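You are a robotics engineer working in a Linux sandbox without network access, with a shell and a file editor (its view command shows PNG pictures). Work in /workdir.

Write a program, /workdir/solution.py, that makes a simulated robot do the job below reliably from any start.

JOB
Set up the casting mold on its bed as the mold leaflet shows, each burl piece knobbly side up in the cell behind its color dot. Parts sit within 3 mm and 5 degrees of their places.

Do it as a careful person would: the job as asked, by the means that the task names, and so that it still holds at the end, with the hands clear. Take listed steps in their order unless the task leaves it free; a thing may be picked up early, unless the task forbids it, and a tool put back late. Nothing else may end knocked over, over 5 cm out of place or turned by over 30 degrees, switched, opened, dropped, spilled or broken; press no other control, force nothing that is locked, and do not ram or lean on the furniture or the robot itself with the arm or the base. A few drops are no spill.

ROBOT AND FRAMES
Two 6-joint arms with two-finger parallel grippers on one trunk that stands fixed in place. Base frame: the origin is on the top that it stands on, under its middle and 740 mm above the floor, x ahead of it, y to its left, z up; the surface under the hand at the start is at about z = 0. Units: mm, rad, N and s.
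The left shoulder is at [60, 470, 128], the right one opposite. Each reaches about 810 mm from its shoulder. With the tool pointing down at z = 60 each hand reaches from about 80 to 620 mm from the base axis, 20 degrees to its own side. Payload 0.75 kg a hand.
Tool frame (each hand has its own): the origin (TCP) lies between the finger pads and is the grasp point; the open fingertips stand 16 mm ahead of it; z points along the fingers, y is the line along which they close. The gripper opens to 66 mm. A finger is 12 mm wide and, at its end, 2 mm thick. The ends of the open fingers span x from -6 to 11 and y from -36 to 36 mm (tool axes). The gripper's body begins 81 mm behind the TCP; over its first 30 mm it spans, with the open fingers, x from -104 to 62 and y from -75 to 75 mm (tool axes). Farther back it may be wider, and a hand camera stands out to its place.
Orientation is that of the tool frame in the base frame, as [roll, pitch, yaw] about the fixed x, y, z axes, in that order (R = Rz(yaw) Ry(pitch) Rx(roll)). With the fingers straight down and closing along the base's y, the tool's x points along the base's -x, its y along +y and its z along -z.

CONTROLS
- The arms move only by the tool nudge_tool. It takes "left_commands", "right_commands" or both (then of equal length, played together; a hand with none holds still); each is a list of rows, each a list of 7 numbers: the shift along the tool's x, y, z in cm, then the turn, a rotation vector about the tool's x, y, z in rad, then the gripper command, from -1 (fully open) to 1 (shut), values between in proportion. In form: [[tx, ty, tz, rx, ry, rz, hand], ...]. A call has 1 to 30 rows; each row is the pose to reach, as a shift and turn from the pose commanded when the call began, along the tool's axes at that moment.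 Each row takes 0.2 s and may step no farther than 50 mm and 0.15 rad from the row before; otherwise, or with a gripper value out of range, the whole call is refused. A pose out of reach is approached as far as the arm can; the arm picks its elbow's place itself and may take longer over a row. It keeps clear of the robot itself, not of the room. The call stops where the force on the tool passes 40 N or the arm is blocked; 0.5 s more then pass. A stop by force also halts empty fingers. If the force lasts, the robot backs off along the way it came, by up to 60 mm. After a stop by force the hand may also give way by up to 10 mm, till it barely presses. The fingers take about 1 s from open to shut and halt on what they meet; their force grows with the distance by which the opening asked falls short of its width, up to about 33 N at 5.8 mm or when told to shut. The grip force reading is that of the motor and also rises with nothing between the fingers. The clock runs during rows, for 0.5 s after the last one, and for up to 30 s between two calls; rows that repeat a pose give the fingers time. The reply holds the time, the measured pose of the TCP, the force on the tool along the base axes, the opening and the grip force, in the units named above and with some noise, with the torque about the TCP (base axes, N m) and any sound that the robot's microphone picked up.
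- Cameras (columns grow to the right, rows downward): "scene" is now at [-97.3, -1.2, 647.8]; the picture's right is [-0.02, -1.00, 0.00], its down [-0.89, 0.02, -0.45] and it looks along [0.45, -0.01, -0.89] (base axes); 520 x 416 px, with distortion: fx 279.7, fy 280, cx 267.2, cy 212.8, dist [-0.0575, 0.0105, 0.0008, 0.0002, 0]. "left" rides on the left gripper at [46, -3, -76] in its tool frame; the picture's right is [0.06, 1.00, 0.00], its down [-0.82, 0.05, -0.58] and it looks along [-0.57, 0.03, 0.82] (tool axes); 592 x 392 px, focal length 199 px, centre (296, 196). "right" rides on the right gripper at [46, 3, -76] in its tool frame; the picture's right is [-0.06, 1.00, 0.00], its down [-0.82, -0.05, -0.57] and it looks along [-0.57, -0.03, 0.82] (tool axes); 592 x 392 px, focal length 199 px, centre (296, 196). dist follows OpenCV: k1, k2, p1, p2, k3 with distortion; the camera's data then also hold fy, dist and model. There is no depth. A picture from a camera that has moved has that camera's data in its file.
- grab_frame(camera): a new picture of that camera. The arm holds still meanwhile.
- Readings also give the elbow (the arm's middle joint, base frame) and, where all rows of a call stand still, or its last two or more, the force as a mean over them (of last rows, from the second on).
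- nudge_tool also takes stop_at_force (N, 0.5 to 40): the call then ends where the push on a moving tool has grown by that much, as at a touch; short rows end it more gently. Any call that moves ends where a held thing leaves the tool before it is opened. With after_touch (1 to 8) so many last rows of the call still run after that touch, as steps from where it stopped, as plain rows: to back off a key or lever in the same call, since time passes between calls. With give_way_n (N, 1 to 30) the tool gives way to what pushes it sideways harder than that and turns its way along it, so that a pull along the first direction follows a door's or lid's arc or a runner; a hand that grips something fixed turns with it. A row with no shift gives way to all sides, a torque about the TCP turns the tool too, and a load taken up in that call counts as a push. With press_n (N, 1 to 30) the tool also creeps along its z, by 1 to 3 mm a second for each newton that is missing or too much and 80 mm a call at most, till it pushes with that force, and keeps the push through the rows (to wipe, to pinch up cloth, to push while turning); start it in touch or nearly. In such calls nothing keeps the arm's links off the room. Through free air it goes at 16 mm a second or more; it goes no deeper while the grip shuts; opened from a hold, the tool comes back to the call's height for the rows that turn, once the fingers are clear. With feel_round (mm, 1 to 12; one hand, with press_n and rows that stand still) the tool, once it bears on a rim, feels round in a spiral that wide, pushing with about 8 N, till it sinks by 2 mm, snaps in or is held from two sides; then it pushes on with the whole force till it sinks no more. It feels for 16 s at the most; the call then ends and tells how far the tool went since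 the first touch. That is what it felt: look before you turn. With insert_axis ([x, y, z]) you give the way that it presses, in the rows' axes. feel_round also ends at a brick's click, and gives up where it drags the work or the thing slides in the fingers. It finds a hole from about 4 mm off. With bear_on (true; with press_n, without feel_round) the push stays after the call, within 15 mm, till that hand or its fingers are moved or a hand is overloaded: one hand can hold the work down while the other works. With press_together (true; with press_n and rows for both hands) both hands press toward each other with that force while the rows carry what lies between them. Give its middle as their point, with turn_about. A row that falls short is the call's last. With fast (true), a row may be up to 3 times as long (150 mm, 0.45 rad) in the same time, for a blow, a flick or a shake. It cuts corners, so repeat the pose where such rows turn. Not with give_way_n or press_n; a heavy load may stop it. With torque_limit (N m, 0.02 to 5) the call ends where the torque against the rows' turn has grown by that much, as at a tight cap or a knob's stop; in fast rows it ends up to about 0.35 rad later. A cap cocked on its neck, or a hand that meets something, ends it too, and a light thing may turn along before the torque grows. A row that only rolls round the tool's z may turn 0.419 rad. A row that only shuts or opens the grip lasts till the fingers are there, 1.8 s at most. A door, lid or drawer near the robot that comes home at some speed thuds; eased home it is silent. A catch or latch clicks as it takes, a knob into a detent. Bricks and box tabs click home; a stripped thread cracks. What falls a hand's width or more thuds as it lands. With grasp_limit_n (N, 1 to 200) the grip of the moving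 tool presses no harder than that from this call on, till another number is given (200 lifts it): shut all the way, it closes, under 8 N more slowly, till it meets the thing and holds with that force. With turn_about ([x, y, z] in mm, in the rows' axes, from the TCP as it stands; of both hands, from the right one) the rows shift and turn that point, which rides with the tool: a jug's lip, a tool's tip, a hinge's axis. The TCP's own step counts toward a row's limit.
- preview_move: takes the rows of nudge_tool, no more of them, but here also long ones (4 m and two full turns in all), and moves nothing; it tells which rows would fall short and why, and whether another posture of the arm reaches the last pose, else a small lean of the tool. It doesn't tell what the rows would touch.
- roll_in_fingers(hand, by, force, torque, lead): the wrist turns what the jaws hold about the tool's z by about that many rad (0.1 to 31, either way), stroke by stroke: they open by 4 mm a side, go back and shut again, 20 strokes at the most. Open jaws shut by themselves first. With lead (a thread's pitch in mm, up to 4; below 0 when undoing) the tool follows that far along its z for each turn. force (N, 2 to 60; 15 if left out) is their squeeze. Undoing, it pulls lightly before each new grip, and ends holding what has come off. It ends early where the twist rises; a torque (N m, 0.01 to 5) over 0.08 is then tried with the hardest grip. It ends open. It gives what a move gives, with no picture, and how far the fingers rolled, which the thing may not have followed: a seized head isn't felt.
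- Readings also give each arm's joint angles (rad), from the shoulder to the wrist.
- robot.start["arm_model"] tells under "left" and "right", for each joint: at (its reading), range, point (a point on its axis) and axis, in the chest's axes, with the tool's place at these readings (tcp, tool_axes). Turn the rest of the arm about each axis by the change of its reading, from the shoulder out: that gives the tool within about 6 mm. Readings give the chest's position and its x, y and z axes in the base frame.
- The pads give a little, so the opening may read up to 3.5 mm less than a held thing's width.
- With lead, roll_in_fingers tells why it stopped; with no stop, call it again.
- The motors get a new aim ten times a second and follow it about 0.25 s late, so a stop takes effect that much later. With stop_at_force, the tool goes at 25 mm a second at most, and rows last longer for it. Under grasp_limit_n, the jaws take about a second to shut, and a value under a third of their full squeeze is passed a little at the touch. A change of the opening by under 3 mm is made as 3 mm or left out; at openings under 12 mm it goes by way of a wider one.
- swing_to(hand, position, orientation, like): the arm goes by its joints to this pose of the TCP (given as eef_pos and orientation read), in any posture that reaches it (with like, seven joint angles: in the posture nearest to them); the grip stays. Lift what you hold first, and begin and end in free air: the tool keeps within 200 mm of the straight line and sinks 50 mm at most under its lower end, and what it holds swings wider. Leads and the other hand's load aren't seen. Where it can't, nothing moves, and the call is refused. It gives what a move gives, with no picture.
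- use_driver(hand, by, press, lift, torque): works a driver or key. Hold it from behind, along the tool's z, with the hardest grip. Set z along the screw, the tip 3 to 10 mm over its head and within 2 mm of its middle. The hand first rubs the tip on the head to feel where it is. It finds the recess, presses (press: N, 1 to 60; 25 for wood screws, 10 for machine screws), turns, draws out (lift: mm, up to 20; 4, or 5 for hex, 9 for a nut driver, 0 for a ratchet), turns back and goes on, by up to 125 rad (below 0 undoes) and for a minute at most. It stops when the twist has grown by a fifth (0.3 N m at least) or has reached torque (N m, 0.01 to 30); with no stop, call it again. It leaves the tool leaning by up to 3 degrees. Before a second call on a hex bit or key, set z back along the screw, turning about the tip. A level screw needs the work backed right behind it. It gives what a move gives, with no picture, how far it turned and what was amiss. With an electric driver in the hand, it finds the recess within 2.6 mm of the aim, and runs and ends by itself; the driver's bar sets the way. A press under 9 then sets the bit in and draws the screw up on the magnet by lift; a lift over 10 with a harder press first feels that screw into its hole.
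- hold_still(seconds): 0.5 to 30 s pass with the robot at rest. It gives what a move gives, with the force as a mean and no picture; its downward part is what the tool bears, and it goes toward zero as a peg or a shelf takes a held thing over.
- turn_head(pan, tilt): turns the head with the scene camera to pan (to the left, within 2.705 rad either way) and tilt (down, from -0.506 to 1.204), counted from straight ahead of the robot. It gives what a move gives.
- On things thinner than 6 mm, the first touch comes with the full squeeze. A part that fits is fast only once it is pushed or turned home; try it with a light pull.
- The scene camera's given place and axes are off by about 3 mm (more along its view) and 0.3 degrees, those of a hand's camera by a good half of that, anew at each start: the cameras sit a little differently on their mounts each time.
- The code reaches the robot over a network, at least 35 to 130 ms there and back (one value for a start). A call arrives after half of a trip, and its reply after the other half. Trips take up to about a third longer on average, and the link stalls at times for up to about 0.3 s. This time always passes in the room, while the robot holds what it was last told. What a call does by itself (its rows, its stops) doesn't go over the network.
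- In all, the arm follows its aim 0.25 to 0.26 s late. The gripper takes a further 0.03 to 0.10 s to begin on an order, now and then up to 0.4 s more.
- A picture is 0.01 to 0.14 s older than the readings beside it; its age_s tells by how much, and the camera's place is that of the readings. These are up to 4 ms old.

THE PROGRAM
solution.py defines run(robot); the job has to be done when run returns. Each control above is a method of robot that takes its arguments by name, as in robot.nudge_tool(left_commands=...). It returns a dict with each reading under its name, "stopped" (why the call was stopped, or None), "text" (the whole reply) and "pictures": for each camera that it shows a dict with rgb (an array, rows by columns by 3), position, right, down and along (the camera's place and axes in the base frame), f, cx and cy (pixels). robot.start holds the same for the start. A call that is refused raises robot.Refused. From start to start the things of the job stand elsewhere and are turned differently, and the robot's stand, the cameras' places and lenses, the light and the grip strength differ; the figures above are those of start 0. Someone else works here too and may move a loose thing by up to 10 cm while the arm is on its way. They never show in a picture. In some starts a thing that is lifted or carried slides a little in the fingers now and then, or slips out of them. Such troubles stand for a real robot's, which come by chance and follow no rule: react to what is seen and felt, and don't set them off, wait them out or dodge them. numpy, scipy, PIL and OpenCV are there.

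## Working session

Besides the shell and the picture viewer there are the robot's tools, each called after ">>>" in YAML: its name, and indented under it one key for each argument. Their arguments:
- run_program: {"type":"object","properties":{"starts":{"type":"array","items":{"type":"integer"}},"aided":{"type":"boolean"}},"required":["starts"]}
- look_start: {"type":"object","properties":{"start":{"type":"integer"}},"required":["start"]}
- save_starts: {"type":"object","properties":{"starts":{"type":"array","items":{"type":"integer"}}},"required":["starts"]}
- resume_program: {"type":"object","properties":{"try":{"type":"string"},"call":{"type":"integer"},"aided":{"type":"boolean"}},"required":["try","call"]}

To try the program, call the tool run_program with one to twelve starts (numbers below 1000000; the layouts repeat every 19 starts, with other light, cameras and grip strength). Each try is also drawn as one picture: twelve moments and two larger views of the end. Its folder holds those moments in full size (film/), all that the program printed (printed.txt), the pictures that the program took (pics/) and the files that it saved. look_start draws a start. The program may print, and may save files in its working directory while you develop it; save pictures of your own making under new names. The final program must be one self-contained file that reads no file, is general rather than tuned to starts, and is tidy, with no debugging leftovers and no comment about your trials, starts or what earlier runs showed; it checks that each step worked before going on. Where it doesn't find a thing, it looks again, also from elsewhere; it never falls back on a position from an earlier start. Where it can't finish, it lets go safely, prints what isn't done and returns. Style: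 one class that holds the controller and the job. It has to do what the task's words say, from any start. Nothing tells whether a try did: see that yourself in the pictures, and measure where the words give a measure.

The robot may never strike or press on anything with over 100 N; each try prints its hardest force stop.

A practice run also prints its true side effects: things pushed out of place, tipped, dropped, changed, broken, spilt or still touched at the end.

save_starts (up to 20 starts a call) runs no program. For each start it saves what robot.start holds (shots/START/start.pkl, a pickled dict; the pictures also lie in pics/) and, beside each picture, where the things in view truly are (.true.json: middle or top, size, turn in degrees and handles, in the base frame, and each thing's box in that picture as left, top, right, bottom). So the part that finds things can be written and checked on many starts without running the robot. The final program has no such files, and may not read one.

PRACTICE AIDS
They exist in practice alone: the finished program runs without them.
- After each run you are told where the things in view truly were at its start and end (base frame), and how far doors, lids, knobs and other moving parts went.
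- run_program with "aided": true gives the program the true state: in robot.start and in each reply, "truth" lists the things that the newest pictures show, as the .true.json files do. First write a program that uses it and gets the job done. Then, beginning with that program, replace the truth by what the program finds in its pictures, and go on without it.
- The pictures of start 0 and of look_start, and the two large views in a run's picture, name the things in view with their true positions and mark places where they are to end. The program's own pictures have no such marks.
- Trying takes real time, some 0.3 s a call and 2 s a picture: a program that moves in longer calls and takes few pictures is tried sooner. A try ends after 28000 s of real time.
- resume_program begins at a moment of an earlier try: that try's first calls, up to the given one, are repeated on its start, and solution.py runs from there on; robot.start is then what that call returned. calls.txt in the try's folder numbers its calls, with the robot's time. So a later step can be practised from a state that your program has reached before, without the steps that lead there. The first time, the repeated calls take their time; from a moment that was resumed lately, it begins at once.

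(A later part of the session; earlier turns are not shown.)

>>> run_program:
  starts: [173,174,175,176,177,178,179,180,181,182,183,184]

```text
start 173: the program ran to its end; ended at 1545 s after 932 calls; force stops 0; side effects: none; picture: runs/078_start173/film.png
truly, at the start (base frame, mm): slotted side wall middle [144.0, 266.0, 23.0], turned -154.0 degrees; red clamp yoke middle [313.0, 278.0, 20.0], turned -22.0 degrees; slotted side wall middle [143.0, 122.0, 23.0], turned 52.0 degrees; red clamp yoke middle [519.0, 361.0, 20.0], turned 98.0 degrees; white mold divider middle [249.0, -150.0, 25.0], turned -101.0 degrees; white mold divider middle [241.0, -194.0, 25.0], turned -101.0 degrees; white mold divider middle [232.0, -237.0, 25.0], turned -101.0 degrees; white mold divider middle [223.0, -280.0, 25.0], turned -101.0 degrees; blue burl piece middle [452.0, -198.0, 17.0], turned -103.0 degrees; orange burl piece middle [349.0, -212.0, 17.0], turned 85.0 degrees; purple burl piece middle [346.0, -141.0, 17.0], turned -89.0 degrees; divider holder middle [236.0, -215.0, 8.0], turned -101.0 degrees; mold leaflet middle [589.0, 65.0, 133.0], turned -87.0 degrees
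truly, at the end (base frame, mm): slotted side wall middle [351.0, 51.0, 31.0], turned 90.0 degrees; red clamp yoke middle [311.0, 123.0, 47.0], turned -90.0 degrees; slotted side wall middle [269.0, 51.0, 31.0], turned -90.0 degrees; red clamp yoke middle [309.0, -22.0, 47.0], turned 90.0 degrees; white mold divider middle [310.0, -7.0, 34.0], turned 90.0 degrees; white mold divider middle [310.0, 31.0, 34.0], turned 90.0 degrees; white mold divider middle [310.0, 69.0, 34.0], turned -90.0 degrees; white mold divider middle [310.0, 107.0, 34.0], turned 90.0 degrees; blue burl piece middle [309.0, 87.0, 31.0], turned 93.0 degrees; orange burl piece middle [309.0, 51.0, 31.0], turned -91.0 degrees; purple burl piece middle [309.0, 12.0, 31.0], turned 91.0 degrees; white oil strainer middle [303.0, 540.0, 21.0], turned -90.0 degrees; small steel washer middle [245.0, 605.0, 21.0], turned -90.0 degrees; red exhaust valve middle [303.0, 585.0, 17.0], turned -90.0 degrees; short green vane middle [303.0, 630.0, 20.0], turned 0.0 degrees; pump parts board middle [275.0, 645.0, 12.0], turned -90.0 degrees
Trouble: the burl is not as it was seen
The mold is set up.

start 174: the program ran to its end; ended at 1552 s after 951 calls; force stops 0; side effects: none; picture: runs/078_start174/film.png
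truly, at the start (base frame, mm): slotted side wall middle [443.0, 374.0, 23.0], turned -177.0 degrees; red clamp yoke middle [451.0, 270.0, 20.0], turned 128.0 degrees; slotted side wall middle [284.0, 268.0, 23.0], turned -72.0 degrees; red clamp yoke middle [394.0, 182.0, 20.0], turned 102.0 degrees; white mold divider middle [241.0, -157.0, 25.0], turned -86.0 degrees; white mold divider middle [245.0, -201.0, 25.0], turned -86.0 degrees; white mold divider middle [248.0, -245.0, 25.0], turned -86.0 degrees; white mold divider middle [251.0, -289.0, 25.0], turned -86.0 degrees; blue burl piece middle [337.0, -175.0, 17.0], turned 144.0 degrees; orange burl piece middle [459.0, -294.0, 17.0], turned 150.0 degrees; purple burl piece middle [417.0, -52.0, 17.0], turned -26.0 degrees; divider holder middle [246.0, -223.0, 8.0], turned -86.0 degrees; mold leaflet middle [580.0, -8.0, 133.0], turned -93.0 degrees
truly, at the end (base frame, mm): slotted side wall middle [269.0, 50.0, 31.0], turned -90.0 degrees; red clamp yoke middle [311.0, 123.0, 47.0], turned 90.0 degrees; slotted side wall middle [351.0, 50.0, 31.0], turned 90.0 degrees; red clamp yoke middle [311.0, -24.0, 47.0], turned -90.0 degrees; white mold divider middle [310.0, -7.0, 34.0], turned 90.0 degrees; white mold divider middle [310.0, 31.0, 34.0], turned 90.0 degrees; white mold divider middle [310.0, 69.0, 34.0], turned 90.0 degrees; white mold divider middle [310.0, 107.0, 34.0], turned -90.0 degrees; blue burl piece middle [310.0, 88.0, 31.0], turned 91.0 degrees; orange burl piece middle [311.0, 50.0, 31.0], turned 90.0 degrees; purple burl piece middle [310.0, 12.0, 31.0], turned -90.0 degrees; white oil strainer middle [303.0, 540.0, 21.0], turned -90.0 degrees; red exhaust valve middle [303.0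, 585.0, 17.0], turned -90.0 degrees; pump parts board middle [275.0, 645.0, 12.0], turned -90.0 degrees; short green vane middle [303.0, 670.0, 20.0], turned 0.0 degrees; flat middle plate middle [414.0, 575.0, 15.0], turned -90.0 degrees
The mold is set up.

start 175: the program ran to its end; ended at 1445 s after 909 calls; force stops 0; side effects: none; picture: runs/078_start175/film.png
truly, at the start (base frame, mm): slotted side wall middle [258.0, 218.0, 23.0], turned -79.0 degrees; red clamp yoke middle [487.0, 367.0, 20.0], turned -46.0 degrees; slotted side wall middle [139.0, 72.0, 23.0], turned -109.0 degrees; red clamp yoke middle [384.0, 81.0, 20.0], turned 159.0 degrees; white mold divider middle [102.0, -56.0, 25.0], turned -87.0 degrees; white mold divider middle [105.0, -100.0, 25.0], turned -87.0 degrees; white mold divider middle [107.0, -144.0, 25.0], turned -87.0 degrees; white mold divider middle [110.0, -188.0, 25.0], turned -87.0 degrees; blue burl piece middle [402.0, -266.0, 17.0], turned -88.0 degrees; orange burl piece middle [210.0, -369.0, 17.0], turned 146.0 degrees; purple burl piece middle [360.0, -114.0, 17.0], turned 143.0 degrees; mold leaflet middle [523.0, 65.0, 133.0], turned -90.0 degrees; divider holder middle [106.0, -122.0, 8.0], turned -87.0 degrees; white oil strainer middle [253.0, 490.0, 21.0], turned -90.0 degrees
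truly, at the end (base frame, mm): slotted side wall middle [219.0, -1.0, 31.0], turned -90.0 degrees; red clamp yoke middle [259.0, 72.0, 47.0], turned 90.0 degrees; slotted side wall middle [301.0, 0.0, 31.0], turned 90.0 degrees; red clamp yoke middle [259.0, -74.0, 47.0], turned 90.0 degrees; white mold divider middle [259.0, 19.0, 34.0], turned 90.0 degrees; white mold divider middle [260.0, 57.0, 34.0], turned 90.0 degrees; white mold divider middle [259.0, -19.0, 34.0], turned -90.0 degrees; white mold divider middle [259.0, -57.0, 34.0], turned -90.0 degrees; blue burl piece middle [259.0, 38.0, 31.0], turned 90.0 degrees; orange burl piece middle [260.0, 0.0, 31.0], turned 91.0 degrees; purple burl piece middle [261.0, -39.0, 31.0], turned 88.0 degrees; white oil strainer middle [253.0, 490.0, 21.0], turned -90.0 degrees; red exhaust valve middle [253.0, 535.0, 17.0], turned -90.0 degrees; small steel washer middle [195.0, 555.0, 21.0], turned -90.0 degrees; short green vane middle [253.0, 580.0, 20.0], turned 0.0 degrees; pump parts board middle [225.0, 595.0, 12.0], turned -90.0 degrees
Trouble: the right yoke is not in its seat
The mold is set up.

start 176: the program ran to its end; ended at 1530 s after 965 calls; force stops 0; side effects: none; picture: runs/078_start176/film.png
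truly, at the start (base frame, mm): slotted side wall middle [221.0, 323.0, 23.0], turned -88.0 degrees; red clamp yoke middle [312.0, 347.0, 20.0], turned 136.0 degrees; slotted side wall middle [157.0, 208.0, 23.0], turned 90.0 degrees; red clamp yoke middle [283.0, 174.0, 20.0], turned 103.0 degrees; white mold divider middle [145.0, -170.0, 25.0], turned -111.0 degrees; white mold divider middle [130.0, -211.0, 25.0], turned -111.0 degrees; white mold divider middle [114.0, -252.0, 25.0], turned -111.0 degrees; white mold divider middle [98.0, -293.0, 25.0], turned -111.0 degrees; blue burl piece middle [300.0, -275.0, 17.0], turned -68.0 degrees; orange burl piece middle [220.0, -328.0, 17.0], turned 159.0 degrees; purple burl piece middle [278.0, -178.0, 17.0], turned -73.0 degrees; mold leaflet middle [532.0, 5.0, 133.0], turned -81.0 degrees; divider holder middle [122.0, -231.0, 8.0], turned -111.0 degrees
truly, at the end (base frame, mm): slotted side wall middle [301.0, 0.0, 31.0], turned 90.0 degrees; red clamp yoke middle [259.0, 73.0, 47.0], turned -89.0 degrees; slotted side wall middle [219.0, 0.0, 31.0], turned -90.0 degrees; red clamp yoke middle [260.0, -74.0, 47.0], turned 90.0 degrees; white mold divider middle [260.0, -19.0, 34.0], turned -90.0 degrees; white mold divider middle [260.0, -57.0, 34.0], turned -90.0 degrees; white mold divider middle [260.0, 19.0, 34.0], turned -90.0 degrees; white mold divider middle [260.0, 57.0, 34.0], turned -90.0 degrees; blue burl piece middle [259.0, 37.0, 31.0], turned -90.0 degrees; orange burl piece middle [259.0, 0.0, 31.0], turned 91.0 degrees; purple burl piece middle [261.0, -38.0, 31.0], turned -90.0 degrees; white oil strainer middle [253.0, 490.0, 21.0], turned -90.0 degrees; red exhaust valve middle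 [253.0, 535.0, 17.0], turned -90.0 degrees; small steel washer middle [195.0, 555.0, 21.0], turned -90.0 degrees; short green vane middle [253.0, 580.0, 20.0], turned 0.0 degrees; pump parts board middle [225.0, 595.0, 12.0], turned -90.0 degrees
Trouble: the burl is not as it was seen
The mold is set up.

start 177: the program ran to its end; ended at 1521 s after 933 calls; force stops 0; side effects: none; picture: runs/078_start177/film.png
truly, at the start (base frame, mm): slotted side wall middle [203.0, 266.0, 23.0], turned -125.0 degrees; red clamp yoke middle [127.0, 93.0, 20.0], turned 66.0 degrees; slotted side wall middle [368.0, 120.0, 23.0], turned -45.0 degrees; red clamp yoke middle [353.0, 382.0, 20.0], turned 131.0 degrees; white mold divider middle [115.0, -188.0, 25.0], turned -56.0 degrees; white mold divider middle [139.0, -225.0, 25.0], turned -56.0 degrees; white mold divider middle [164.0, -262.0, 25.0], turned -56.0 degrees; white mold divider middle [188.0, -298.0, 25.0], turned -56.0 degrees; blue burl piece middle [302.0, -227.0, 17.0], turned -147.0 degrees; orange burl piece middle [229.0, -429.0, 17.0], turned 156.0 degrees; purple burl piece middle [393.0, -88.0, 17.0], turned -58.0 degrees; divider holder middle [151.0, -243.0, 8.0], turned -56.0 degrees; mold leaflet middle [561.0, 62.0, 133.0], turned -89.0 degrees
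truly, at the end (base frame, mm): slotted side wall middle [219.0, 0.0, 31.0], turned -90.0 degrees; red clamp yoke middle [259.0, -73.0, 47.0], turned -90.0 degrees; slotted side wall middle [301.0, 0.0, 31.0], turned 90.0 degrees; red clamp yoke middle [259.0, 73.0, 47.0], turned -90.0 degrees; white mold divider middle [259.0, -57.0, 34.0], turned 89.0 degrees; white mold divider middle [259.0, -19.0, 34.0], turned 90.0 degrees; white mold divider middle [259.0, 19.0, 34.0], turned 90.0 degrees; white mold divider middle [259.0, 57.0, 34.0], turned 90.0 degrees; blue burl piece middle [261.0, 38.0, 31.0], turned 91.0 degrees; orange burl piece middle [260.0, 0.0, 31.0], turned -89.0 degrees; purple burl piece middle [261.0, -38.0, 31.0], turned -91.0 degrees; white oil strainer middle [253.0, 490.0, 21.0], turned -90.0 degrees; red exhaust valve middle [253.0, 535.0, 17.0], turned -90.0 degrees; small steel washer middle [195.0, 555.0, 21.0], turned -90.0 degrees; short green vane middle [253.0, 580.0, 20.0], turned 0.0 degrees; pump parts board middle [225.0, 595.0, 12.0], turned -90.0 degrees
Trouble: the burl is not where it was seen
The mold is set up.

start 178: the program ran to its end; ended at 1470 s after 890 calls; force stops 0; side effects: none; picture: runs/078_start178/film.png
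truly, at the start (base frame, mm): slotted side wall middle [195.0, -41.0, 23.0], turned 81.0 degrees; red clamp yoke middle [447.0, 259.0, 20.0], turned -104.0 degrees; slotted side wall middle [159.0, 201.0, 23.0], turned 126.0 degrees; red clamp yoke middle [426.0, 129.0, 20.0], turned 148.0 degrees; white mold divider middle [280.0, -262.0, 25.0], turned -118.0 degrees; white mold divider middle [259.0, -301.0, 25.0], turned -118.0 degrees; white mold divider middle [239.0, -340.0, 25.0], turned -118.0 degrees; white mold divider middle [218.0, -379.0, 25.0], turned -118.0 degrees; blue burl piece middle [436.0, -264.0, 17.0], turned 99.0 degrees; orange burl piece middle [458.0, -332.0, 17.0], turned 102.0 degrees; purple burl piece middle [428.0, -209.0, 17.0], turned -65.0 degrees; flat middle plate middle [414.0, 475.0, 15.0], turned -90.0 degrees; white oil strainer middle [303.0, 440.0, 21.0], turned -90.0 degrees; plate rest middle [410.0, 475.0, 6.0], turned -90.0 degrees; red exhaust valve middle [303.0, 485.0, 17.0], turned -90.0 degrees; short green vane middle [303.0, 530.0, 20.0], turned 0.0 degrees
truly, at the end (base frame, mm): slotted side wall middle [269.0, -50.0, 31.0], turned -90.0 degrees; red clamp yoke middle [309.0, 23.0, 47.0], turned -90.0 degrees; slotted side wall middle [351.0, -49.0, 31.0], turned 90.0 degrees; red clamp yoke middle [310.0, -123.0, 47.0], turned 90.0 degrees; white mold divider middle [310.0, -106.0, 34.0], turned 90.0 degrees; white mold divider middle [310.0, -69.0, 34.0], turned -90.0 degrees; white mold divider middle [309.0, -31.0, 34.0], turned 90.0 degrees; white mold divider middle [309.0, 7.0, 34.0], turned 90.0 degrees; blue burl piece middle [311.0, -12.0, 31.0], turned 92.0 degrees; orange burl piece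 middle [310.0, -50.0, 31.0], turned 89.0 degrees; purple burl piece middle [310.0, -88.0, 31.0], turned -90.0 degrees; small steel washer middle [245.0, 505.0, 21.0], turned -90.0 degrees; small steel washer middle [245.0, 565.0, 21.0], turned -90.0 degrees; red exhaust valve middle [303.0, 485.0, 17.0], turned -90.0 degrees; short green vane middle [303.0, 530.0, 20.0], turned 0.0 degrees; white oil strainer middle [303.0, 440.0, 21.0], turned -90.0 degrees
The mold is set up.

start 179: the program ran to its end; ended at 1800 s after 1098 calls; force stops 0; side effects: none; picture: runs/078_start179/film.png
truly, at the start (base frame, mm): slotted side wall middle [184.0, 54.0, 23.0], turned 77.0 degrees; red clamp yoke middle [491.0, 306.0, 20.0], turned 163.0 degrees; slotted side wall middle [201.0, 290.0, 23.0], turned -88.0 degrees; red clamp yoke middle [378.0, 263.0, 20.0], turned 92.0 degrees; white mold divider middle [191.0, -227.0, 25.0], turned -101.0 degrees; white mold divider middle [183.0, -270.0, 25.0], turned -101.0 degrees; white mold divider middle [174.0, -313.0, 25.0], turned -101.0 degrees; white mold divider middle [166.0, -356.0, 25.0], turned -101.0 degrees; blue burl piece middle [297.0, -304.0, 17.0], turned -53.0 degrees; orange burl piece middle [319.0, -374.0, 17.0], turned -71.0 degrees; purple burl piece middle [388.0, -226.0, 17.0], turned -71.0 degrees; mold leaflet middle [571.0, -50.0, 133.0], turned -89.0 degrees; divider holder middle [178.0, -291.0, 8.0], turned -101.0 degrees; red rim gasket middle [310.0, -790.0, 5.0], turned -90.0 degrees
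truly, at the end (base frame, mm): slotted side wall middle [351.0, -50.0, 31.0], turned 90.0 degrees; red clamp yoke middle [311.0, -123.0, 47.0], turned -90.0 degrees; slotted side wall middle [269.0, -50.0, 31.0], turned -90.0 degrees; red clamp yoke middle [310.0, 23.0, 47.0], turned 91.0 degrees; white mold divider middle [311.0, -107.0, 34.0], turned 90.0 degrees; white mold divider middle [311.0, -69.0, 34.0], turned 90.0 degrees; white mold divider middle [310.0, -31.0, 34.0], turned 90.0 degrees; white mold divider middle [310.0, 7.0, 34.0], turned 90.0 degrees; blue burl piece middle [310.0, -12.0, 31.0], turned -92.0 degrees; orange burl piece middle [311.0, -49.0, 31.0], turned -87.0 degrees; purple burl piece middle [310.0, -90.0, 31.0], turned -90.0 degrees; small steel washer middle [245.0, 505.0, 21.0], turned -90.0 degrees; small steel washer middle [245.0, 565.0, 21.0], turned -90.0 degrees; red exhaust valve middle [303.0, 485.0, 17.0], turned -90.0 degrees; short green vane middle [303.0, 530.0, 20.0], turned 0.0 degrees; white oil strainer middle [303.0, 440.0, 21.0], turned -90.0 degrees
The mold is set up.

start 180: the program ran to its end; ended at 1672 s after 989 calls; force stops 0; side effects: none; picture: runs/078_start180/film.png
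truly, at the start (base frame, mm): slotted side wall middle [132.0, 93.0, 23.0], turned 6.0 degrees; red clamp yoke middle [450.0, 174.0, 20.0], turned -168.0 degrees; slotted side wall middle [328.0, 287.0, 23.0], turned -134.0 degrees; red clamp yoke middle [438.0, -10.0, 20.0], turned 32.0 degrees; white mold divider middle [153.0, -60.0, 25.0], turned -66.0 degrees; white mold divider middle [171.0, -100.0, 25.0], turned -66.0 degrees; white mold divider middle [189.0, -140.0, 25.0], turned -66.0 degrees; white mold divider middle [207.0, -180.0, 25.0], turned -66.0 degrees; blue burl piece middle [316.0, -139.0, 17.0], turned -89.0 degrees; orange burl piece middle [504.0, -229.0, 17.0], turned 141.0 degrees; purple burl piece middle [429.0, -109.0, 17.0], turned 76.0 degrees; mold leaflet middle [599.0, 78.0, 133.0], turned -88.0 degrees; divider holder middle [180.0, -120.0, 8.0], turned -66.0 degrees; white oil strainer middle [303.0, 540.0, 21.0], turned -90.0 degrees; flat middle plate middle [414.0, 575.0, 15.0], turned -90.0 degrees
truly, at the end (base frame, mm): slotted side wall middle [269.0, 51.0, 31.0], turned -90.0 degrees; red clamp yoke middle [310.0, 124.0, 47.0], turned -90.0 degrees; slotted side wall middle [351.0, 51.0, 31.0], turned 90.0 degrees; red clamp yoke middle [310.0, -22.0, 47.0], turned 90.0 degrees; white mold divider middle [310.0, 107.0, 34.0], turned 90.0 degrees; white mold divider middle [309.0, -7.0, 34.0], turned -90.0 degrees; white mold divider middle [310.0, 69.0, 34.0], turned 90.0 degrees; white mold divider middle [310.0, 31.0, 34.0], turned -90.0 degrees; blue burl piece middle [310.0, 87.0, 31.0], turned 92.0 degrees; orange burl piece middle [311.0, 51.0, 31.0], turned -90.0 degrees; purple burl piece middle [310.0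, 13.0, 31.0], turned 90.0 degrees; white oil strainer middle [303.0, 540.0, 21.0], turned -90.0 degrees; small steel washer middle [245.0, 605.0, 21.0], turned -90.0 degrees; red exhaust valve middle [303.0, 585.0, 17.0], turned -90.0 degrees; short green vane middle [303.0, 630.0, 20.0], turned 0.0 degrees; small steel washer middle [245.0, 665.0, 21.0], turned -90.0 degrees
The mold is set up.

start 181: the program ran to its end; ended at 1469 s after 936 calls; force stops 0; side effects: none; picture: runs/078_start181/film.png
truly, at the start (base frame, mm): slotted side wall middle [138.0, 87.0, 23.0], turned -74.0 degrees; red clamp yoke middle [327.0, 167.0, 20.0], turned 52.0 degrees; slotted side wall middle [220.0, 199.0, 23.0], turned 101.0 degrees; red clamp yoke middle [192.0, -91.0, 20.0], turned -41.0 degrees; white mold divider middle [258.0, -237.0, 25.0], turned -127.0 degrees; white mold divider middle [231.0, -272.0, 25.0], turned -127.0 degrees; white mold divider middle [205.0, -307.0, 25.0], turned -127.0 degrees; white mold divider middle [178.0, -342.0, 25.0], turned -127.0 degrees; blue burl piece middle [346.0, -251.0, 17.0], turned -73.0 degrees; orange burl piece middle [526.0, -284.0, 17.0], turned 115.0 degrees; purple burl piece middle [420.0, -183.0, 17.0], turned -136.0 degrees; mold leaflet middle [566.0, 58.0, 133.0], turned -89.0 degrees; divider holder middle [218.0, -290.0, 8.0], turned -127.0 degrees; white oil strainer middle [303.0, 440.0, 21.0], turned -90.0 degrees
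truly, at the end (base frame, mm): slotted side wall middle [351.0, -49.0, 31.0], turned 90.0 degrees; red clamp yoke middle [310.0, 23.0, 47.0], turned 90.0 degrees; slotted side wall middle [269.0, -50.0, 31.0], turned -90.0 degrees; red clamp yoke middle [311.0, -122.0, 47.0], turned 90.0 degrees; white mold divider middle [310.0, -107.0, 34.0], turned 90.0 degrees; white mold divider middle [310.0, -69.0, 34.0], turned -90.0 degrees; white mold divider middle [310.0, -31.0, 34.0], turned 90.0 degrees; white mold divider middle [310.0, 7.0, 34.0], turned 90.0 degrees; blue burl piece middle [310.0, -12.0, 31.0], turned -89.0 degrees; orange burl piece middle [309.0, -49.0, 31.0], turned -92.0 degrees; purple burl piece middle [310.0, -86.0, 31.0], turned -91.0 degrees; small steel washer middle [245.0, 505.0, 21.0], turned -90.0 degrees; small steel washer middle [245.0, 565.0, 21.0], turned -90.0 degrees; red exhaust valve middle [303.0, 485.0, 17.0], turned -90.0 degrees; white oil strainer middle [303.0, 440.0, 21.0], turned -90.0 degrees; short green vane middle [303.0, 530.0, 20.0], turned 0.0 degrees
Trouble: the right arm stopped: stopped in row 4 (right hand): the held thing left the tool; the commanded pose is now the measured one
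The mold is set up.

start 182: the program ran to its end; ended at 1417 s after 892 calls; force stops 0; side effects: none; picture: runs/078_start182/film.png
truly, at the start (base frame, mm): slotted side wall middle [401.0, 259.0, 23.0], turned 36.0 degrees; red clamp yoke middle [376.0, -17.0, 20.0], turned 168.0 degrees; slotted side wall middle [153.0, 67.0, 23.0], turned -158.0 degrees; red clamp yoke middle [247.0, 175.0, 20.0], turned 92.0 degrees; white mold divider middle [132.0, -213.0, 25.0], turned -79.0 degrees; white mold divider middle [140.0, -256.0, 25.0], turned -79.0 degrees; white mold divider middle [148.0, -299.0, 25.0], turned -79.0 degrees; white mold divider middle [157.0, -342.0, 25.0], turned -79.0 degrees; blue burl piece middle [240.0, -321.0, 17.0], turned -92.0 degrees; orange burl piece middle [261.0, -418.0, 17.0], turned 143.0 degrees; purple burl piece middle [326.0, -249.0, 17.0], turned -77.0 degrees; flat middle plate middle [364.0, 425.0, 15.0], turned -90.0 degrees; plate rest middle [360.0, 425.0, 6.0], turned -90.0 degrees; black end cover middle [364.0, 575.0, 11.0], turned -87.0 degrees; short green vane middle [253.0, 480.0, 20.0], turned 0.0 degrees; red exhaust valve middle [253.0, 435.0, 17.0], turned -90.0 degrees
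truly, at the end (base frame, mm): slotted side wall middle [219.0, -100.0, 31.0], turned -90.0 degrees; red clamp yoke middle [260.0, -173.0, 47.0], turned -91.0 degrees; slotted side wall middle [301.0, -100.0, 31.0], turned 90.0 degrees; red clamp yoke middle [260.0, -28.0, 47.0], turned -90.0 degrees; white mold divider middle [260.0, -119.0, 34.0], turned -90.0 degrees; white mold divider middle [260.0, -81.0, 34.0], turned 90.0 degrees; white mold divider middle [260.0, -43.0, 34.0], turned 90.0 degrees; white mold divider middle [260.0, -157.0, 34.0], turned -90.0 degrees; blue burl piece middle [260.0, -61.0, 31.0], turned -90.0 degrees; orange burl piece middle [259.0, -100.0, 31.0], turned 90.0 degrees; purple burl piece middle [260.0, -138.0, 31.0], turned -90.0 degrees; short green vane middle [253.0, 480.0, 20.0], turned 0.0 degrees; short green vane middle [253.0, 520.0, 20.0], turned 0.0 degrees; small steel washer middle [195.0, 515.0, 21.0], turned -90.0 degrees; tall brown vane middle [253.0, 560.0, 25.0], turned 0.0 degrees; small steel washer middle [195.0, 455.0, 21.0], turned -90.0 degrees
Trouble: the burl is not where it was seen
The mold is set up.

start 183: the program ran to its end; ended at 1592 s after 1011 calls; force stops 0; side effects: none; picture: runs/078_start183/film.png
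truly, at the start (base frame, mm): slotted side wall middle [205.0, 103.0, 23.0], turned 2.0 degrees; red clamp yoke middle [442.0, 207.0, 20.0], turned -94.0 degrees; slotted side wall middle [246.0, 270.0, 23.0], turned 114.0 degrees; red clamp yoke middle [252.0, 153.0, 20.0], turned -89.0 degrees; white mold divider middle [147.0, -148.0, 25.0], turned -53.0 degrees; white mold divider middle [173.0, -183.0, 25.0], turned -53.0 degrees; white mold divider middle [200.0, -218.0, 25.0], turned -53.0 degrees; white mold divider middle [226.0, -253.0, 25.0], turned -53.0 degrees; blue burl piece middle [347.0, -321.0, 17.0], turned -73.0 degrees; orange burl piece middle [458.0, -408.0, 17.0], turned 52.0 degrees; purple burl piece middle [392.0, -188.0, 17.0], turned -87.0 degrees; mold leaflet middle [576.0, -66.0, 133.0], turned -79.0 degrees; divider holder middle [187.0, -200.0, 8.0], turned -53.0 degrees; white oil strainer middle [303.0, 440.0, 21.0], turned -90.0 degrees
truly, at the end (base frame, mm): slotted side wall middle [351.0, -50.0, 31.0], turned 90.0 degrees; red clamp yoke middle [311.0, -124.0, 47.0], turned 90.0 degrees; slotted side wall middle [269.0, -50.0, 31.0], turned -90.0 degrees; red clamp yoke middle [309.0, 23.0, 47.0], turned 90.0 degrees; white mold divider middle [310.0, -69.0, 34.0], turned -90.0 degrees; white mold divider middle [310.0, -107.0, 34.0], turned -90.0 degrees; white mold divider middle [310.0, -31.0, 34.0], turned 90.0 degrees; white mold divider middle [310.0, 7.0, 34.0], turned -90.0 degrees; blue burl piece middle [310.0, -11.0, 31.0], turned -88.0 degrees; orange burl piece middle [309.0, -51.0, 31.0], turned -90.0 degrees; purple burl piece middle [310.0, -88.0, 31.0], turned 88.0 degrees; red exhaust valve middle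 [303.0, 485.0, 17.0], turned -90.0 degrees; white oil strainer middle [303.0, 440.0, 21.0], turned -90.0 degrees; pump parts board middle [275.0, 545.0, 12.0], turned -90.0 degrees; short green vane middle [303.0, 570.0, 20.0], turned 0.0 degrees; tall brown vane middle [303.0, 610.0, 25.0], turned 0.0 degrees
The mold is set up.

start 184: the program ran to its end; ended at 1448 s after 941 calls; force stops 0; side effects: none; picture: runs/078_start184/film.png
truly, at the start (base frame, mm): slotted side wall middle [76.0, 167.0, 23.0], turned 113.0 degrees; red clamp yoke middle [486.0, 335.0, 20.0], turned -47.0 degrees; slotted side wall middle [287.0, 224.0, 23.0], turned -23.0 degrees; red clamp yoke middle [387.0, 104.0, 20.0], turned -18.0 degrees; white mold divider middle [92.0, -122.0, 25.0], turned -73.0 degrees; white mold divider middle [105.0, -164.0, 25.0], turned -73.0 degrees; white mold divider middle [118.0, -206.0, 25.0], turned -73.0 degrees; white mold divider middle [131.0, -248.0, 25.0], turned -73.0 degrees; blue burl piece middle [388.0, -176.0, 17.0], turned 152.0 degrees; orange burl piece middle [229.0, -305.0, 17.0], turned -21.0 degrees; purple burl piece middle [246.0, -152.0, 17.0], turned -97.0 degrees; mold leaflet middle [555.0, 48.0, 133.0], turned -89.0 degrees; divider holder middle [111.0, -185.0, 8.0], turned -73.0 degrees
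truly, at the end (base frame, mm): slotted side wall middle [219.0, 50.0, 31.0], turned -90.0 degrees; red clamp yoke middle [261.0, -23.0, 47.0], turned 91.0 degrees; slotted side wall middle [301.0, 51.0, 31.0], turned 90.0 degrees; red clamp yoke middle [260.0, 123.0, 47.0], turned -89.0 degrees; white mold divider middle [260.0, -7.0, 34.0], turned -90.0 degrees; white mold divider middle [260.0, 31.0, 34.0], turned -90.0 degrees; white mold divider middle [260.0, 107.0, 34.0], turned 90.0 degrees; white mold divider middle [260.0, 69.0, 34.0], turned 90.0 degrees; blue burl piece middle [260.0, 87.0, 31.0], turned 89.0 degrees; orange burl piece middle [259.0, 49.0, 31.0], turned -90.0 degrees; purple burl piece middle [259.0, 11.0, 31.0], turned 90.0 degrees; white oil strainer middle [253.0, 540.0, 21.0], turned -90.0 degrees; red exhaust valve middle [253.0, 585.0, 17.0], turned -90.0 degrees; small steel washer middle [195.0, 605.0, 21.0], turned -90.0 degrees; short green vane middle [253.0, 630.0, 20.0], turned 0.0 degrees; flat middle plate middle [364.0, 575.0, 15.0], turned -90.0 degrees
The mold is set up.
```

```bash
cd /workdir && cmp solution.py keep/final_078.py && echo same; ls runs | tail -20; ls runs/078_start181; ls runs/078_start181/pics | tail -8; cat mont.py
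```

```text
same
074_start169
074_start170
074_start171
074_start172
075_start163
076_start163
076_start165
077_start163
078_start173
078_start174
078_start175
078_start176
078_start177
078_start178
078_start179
078_start180
078_start181
078_start182
078_start183
078_start184
calls.txt
film
film.png
pics
printed.txt
solution.py
935_right.json
935_right.png
943_right.json
943_right.png
992_right.json
992_right.png
997_left.json
997_left.png
import sys
from PIL import Image, ImageDraw
def mont(files,out,cols=3,scale=1):
    ims=[Image.open(f).convert('RGB') for f in files]
    w=max(i.width for i in ims); h=max(i.height for i in ims)
    w=int(w*scale);h=int(h*scale)
    W=Image.new('RGB',(w*cols,h*((len(ims)+cols-1)//cols)))
    for k,i in enumerate(ims):
        i=i.resize((int(i.width*scale),int(i.height*scale)),Image.LANCZOS)
        ImageDraw.Draw(i).text((3,3),files[k].split('/')[-1],fill=(255,255,0))
        W.paste(i,(w*(k%cols),h*(k//cols)))
    W.save(out)
if __name__=='__main__':
    mont(sys.argv[4:],sys.argv[1],int(sys.argv[2]),float(sys.argv[3]))
```

```bash
cd /workdir && for s in 173 174 175 176 177 178 179 180 181 182 183 184; do echo "== $s"; cat runs/078_start$s/printed.txt | head -30; done
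```

```text
== 173
Trouble: the burl is not as it was seen
The mold is set up.
== 174
The mold is set up.
== 175
Trouble: the right yoke is not in its seat
The mold is set up.
== 176
Trouble: the burl is not as it was seen
The mold is set up.
== 177
Trouble: the burl is not where it was seen
The mold is set up.
== 178
The mold is set up.
== 179
The mold is set up.
== 180
The mold is set up.
== 181
Trouble: the right arm stopped: stopped in row 4 (right hand): the held thing left the tool; the commanded pose is now the measured one
The mold is set up.
== 182
Trouble: the burl is not where it was seen
The mold is set up.
== 183
The mold is set up.
== 184
The mold is set up.
```

```bash
cd /workdir && mkdir -p tmp && for s in 173 181; do ls runs/078_start$s/pics/*.png | sed 's/.*\///' | sort -n | tail -5; ls runs/078_start$s/film; done; grep -n -i "left the tool" -B6 -A4 runs/078_start181/calls.txt | cut -c1-220 | head -40; head -5 runs/078_start181/calls.txt | cut -c1-200
```

```text
919_left.png
934_left.png
941_left.png
993_left.png
996_left.png
00_0s.png
01_45s.png
02_92s.png
03_150s.png
04_234s.png
05_360s.png
06_551s.png
07_681s.png
08_840s.png
09_1037s.png
10_1272s.png
11_1545s.png
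919_right.png
935_right.png
943_right.png
992_right.png
997_left.png
00_0s.png
01_49s.png
02_103s.png
03_150s.png
04_231s.png
05_361s.png
06_555s.png
07_723s.png
08_890s.png
09_1040s.png
10_1281s.png
11_1469s.png
1 3.8 s nudge_tool
2 5.7 s nudge_tool
3 6.8 s turn_head
4 6.8 s grab_frame
5 16.2 s nudge_tool
```

View /workdir/runs/078_start181/film.png

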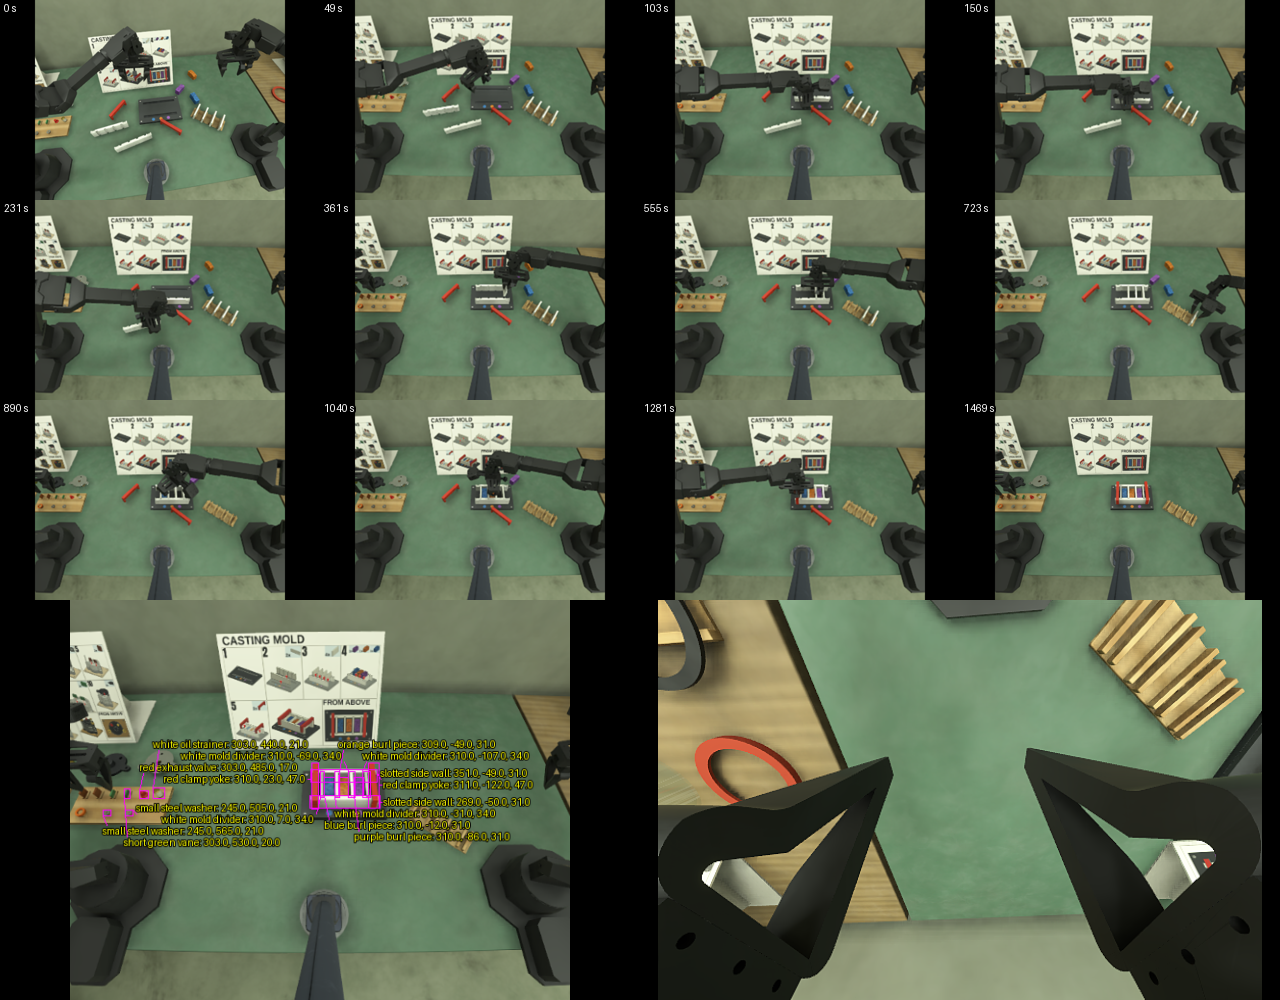

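```bash
cd /workdir && F=""; for s in 173 174 175 176 177 178 179 180 181 182 183 184; do f=$(ls runs/078_start$s/pics/*.png | grep -v scene | awk -F/ '{print $NF}' | sort -n | tail -1); cp runs/078_start$s/pics/$f tmp/e${s}_$f; F="$F tmp/e${s}_$f"; done; set -- $F; python mont.py tmp/end_a.png 3 1 ${@:1:6}; python mont.py tmp/end_b.png 3 1 ${@:7:6}; echo $F; ls runs/078_start181/pics/*.png | awk -F/ '{print $NF}' | sort -n | tr '\n' ' '
```

```text
tmp/e173_996_left.png tmp/e174_1015_left.png tmp/e175_970_left.png tmp/e176_1027_left.png tmp/e177_995_left.png tmp/e178_953_left.png tmp/e179_1164_left.png tmp/e180_1055_left.png tmp/e181_997_left.png tmp/e182_952_left.png tmp/e183_1075_left.png tmp/e184_1003_left.png
000_left.png 000_right.png 000_scene.png 005_scene.png 009_right.png 013_right.png 016_right.png 020_right.png 023_right.png 028_left.png 032_left.png 035_left.png 039_left.png 042_left.png 046_left.png 048_left.png 073_left.png 091_left.png 142_left.png 147_right.png 153_left.png 175_left.png 183_left.png 223_left.png 228_right.png 230_right.png 250_right.png 258_right.png 292_right.png 316_right.png 319_right.png 321_right.png 339_right.png 346_right.png 378_right.png 401_right.png 404_right.png 406_right.png 424_right.png 432_right.png 464_right.png 487_right.png 490_right.png 492_right.png 510_right.png 517_right.png 541_right.png 564_right.png 567_right.png 569_right.png 583_right.png 588_right.png 615_right.png 619_right.png 622_right.png 651_right.png 655_right.png 657_right.png 672_right.png 677_right.png 707_right.png 710_right.png 713_right.png 751_right.png 754_right.png 756_right.png 770_right.png 774_right.png 804_right.png 807_right.png 811_left.png 813_left.png 828_left.png 834_left.png 887_left.png 891_right.png 893_right.png 909_scene.png 912_left.png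 917_right.png 919_right.png 935_right.png 943_right.png 992_right.png 997_left.png 
```

View /workdir/tmp/end_a.png

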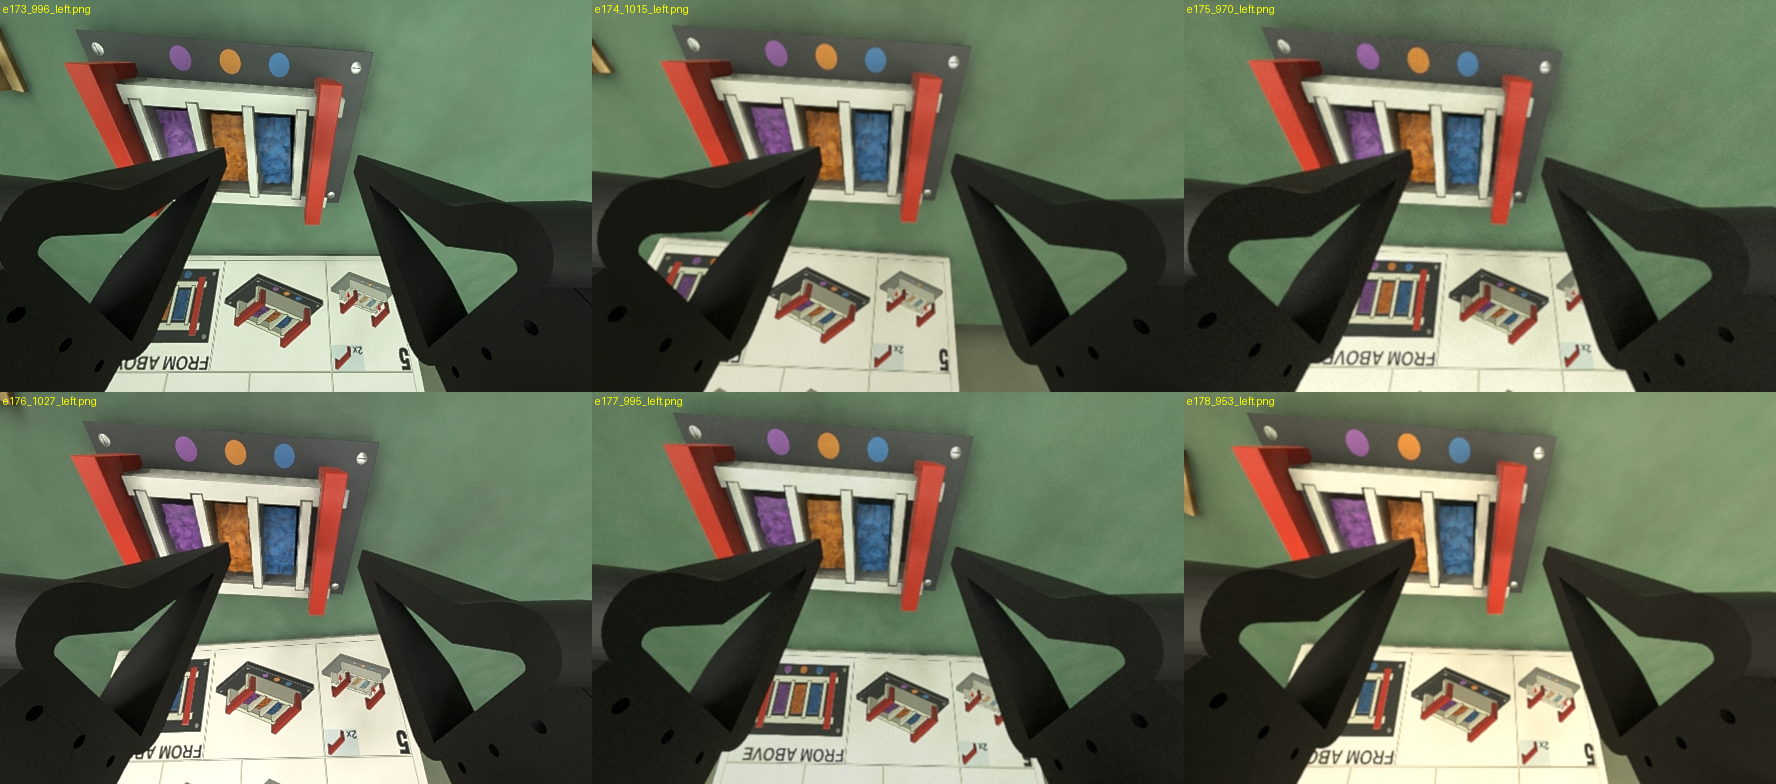

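View /workdir/tmp/end_b.png

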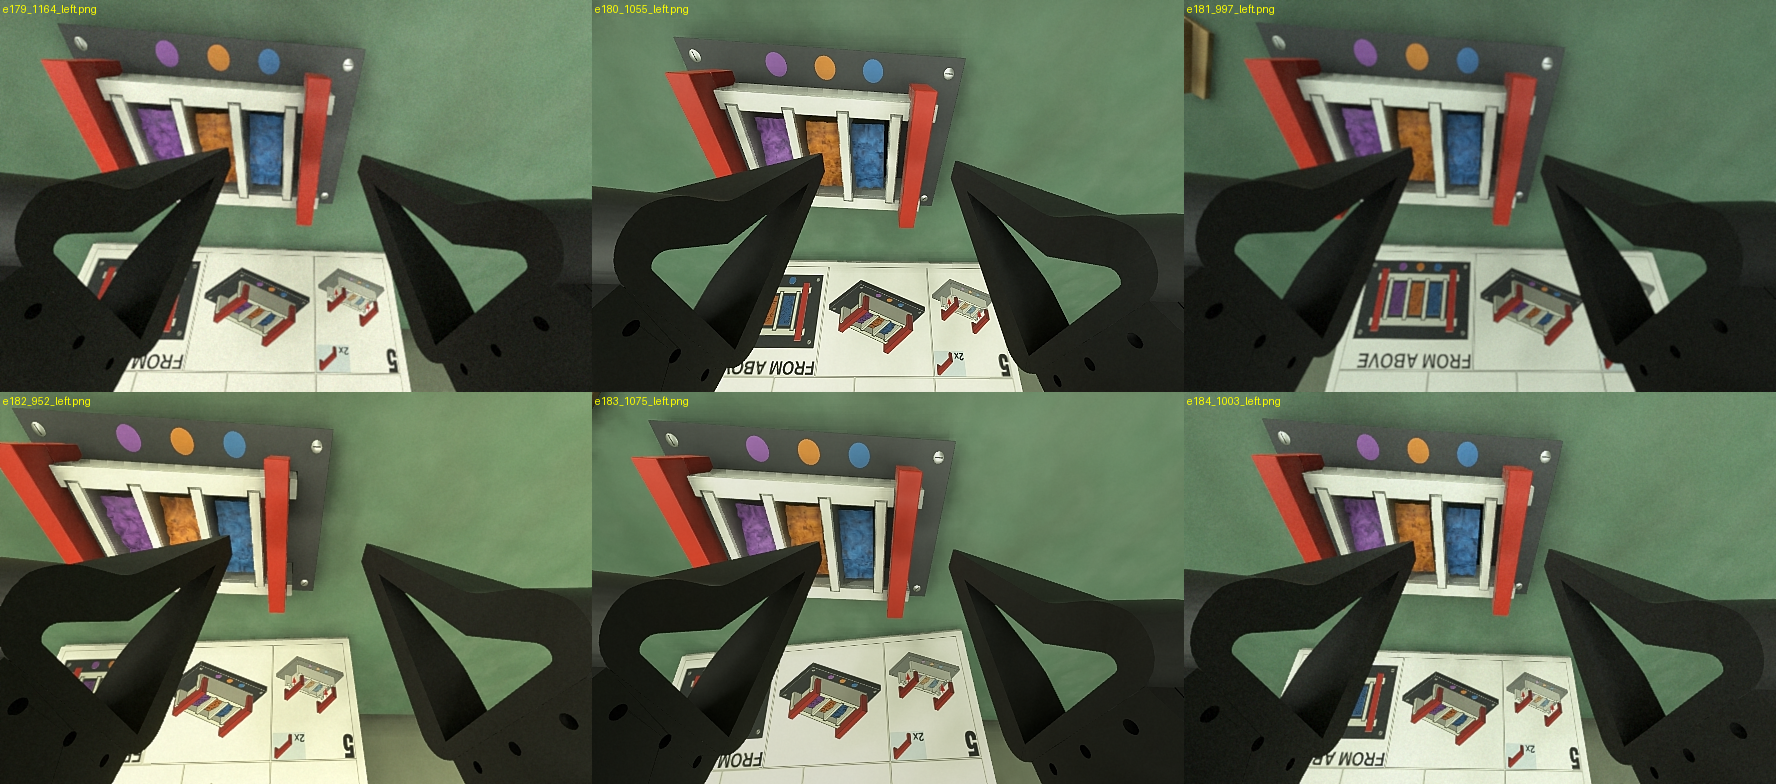

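```bash
cd /workdir && P=runs/078_start181/pics; python mont.py tmp/s181.png 3 0.9 $P/891_right.png $P/893_right.png $P/909_scene.png $P/917_right.png $P/919_right.png $P/935_right.png; ls runs/078_start175/pics/*.png | awk -F/ '{print $NF}' | sort -n | tail -14 | tr '\n' ' '; F=$(ls runs/078_start175/pics/*.png | awk -F/ '{print $NF}' | sort -n | tail -9 | sed 's#^#runs/078_start175/pics/#'); python mont.py tmp/s175.png 3 0.9 $F; sed -n 893,912p runs/078_start181/calls.txt
```

```text
794_left.png 812_left.png 823_left.png 872_left.png 876_right.png 878_right.png 895_right.png 902_right.png 952_right.png 956_scene.png 959_left.png 963_right.png 966_right.png 970_left.png 893 1392.6 s nudge_tool
894 1394.2 s nudge_tool
895 1395.7 s nudge_tool
896 1397.3 s nudge_tool
897 1398.8 s nudge_tool
898 1400.4 s nudge_tool
899 1402.0 s nudge_tool
900 1403.5 s nudge_tool
901 1405.1 s nudge_tool
902 1406.6 s nudge_tool
903 1408.2 s nudge_tool
904 1409.7 s nudge_tool
905 1411.3 s nudge_tool
906 1412.8 s nudge_tool
907 1414.4 s nudge_tool
908 1416.0 s nudge_tool
909 1417.5 s nudge_tool
910 1420.9 s nudge_tool
911 1424.2 s nudge_tool
912 1425.8 s nudge_tool
```

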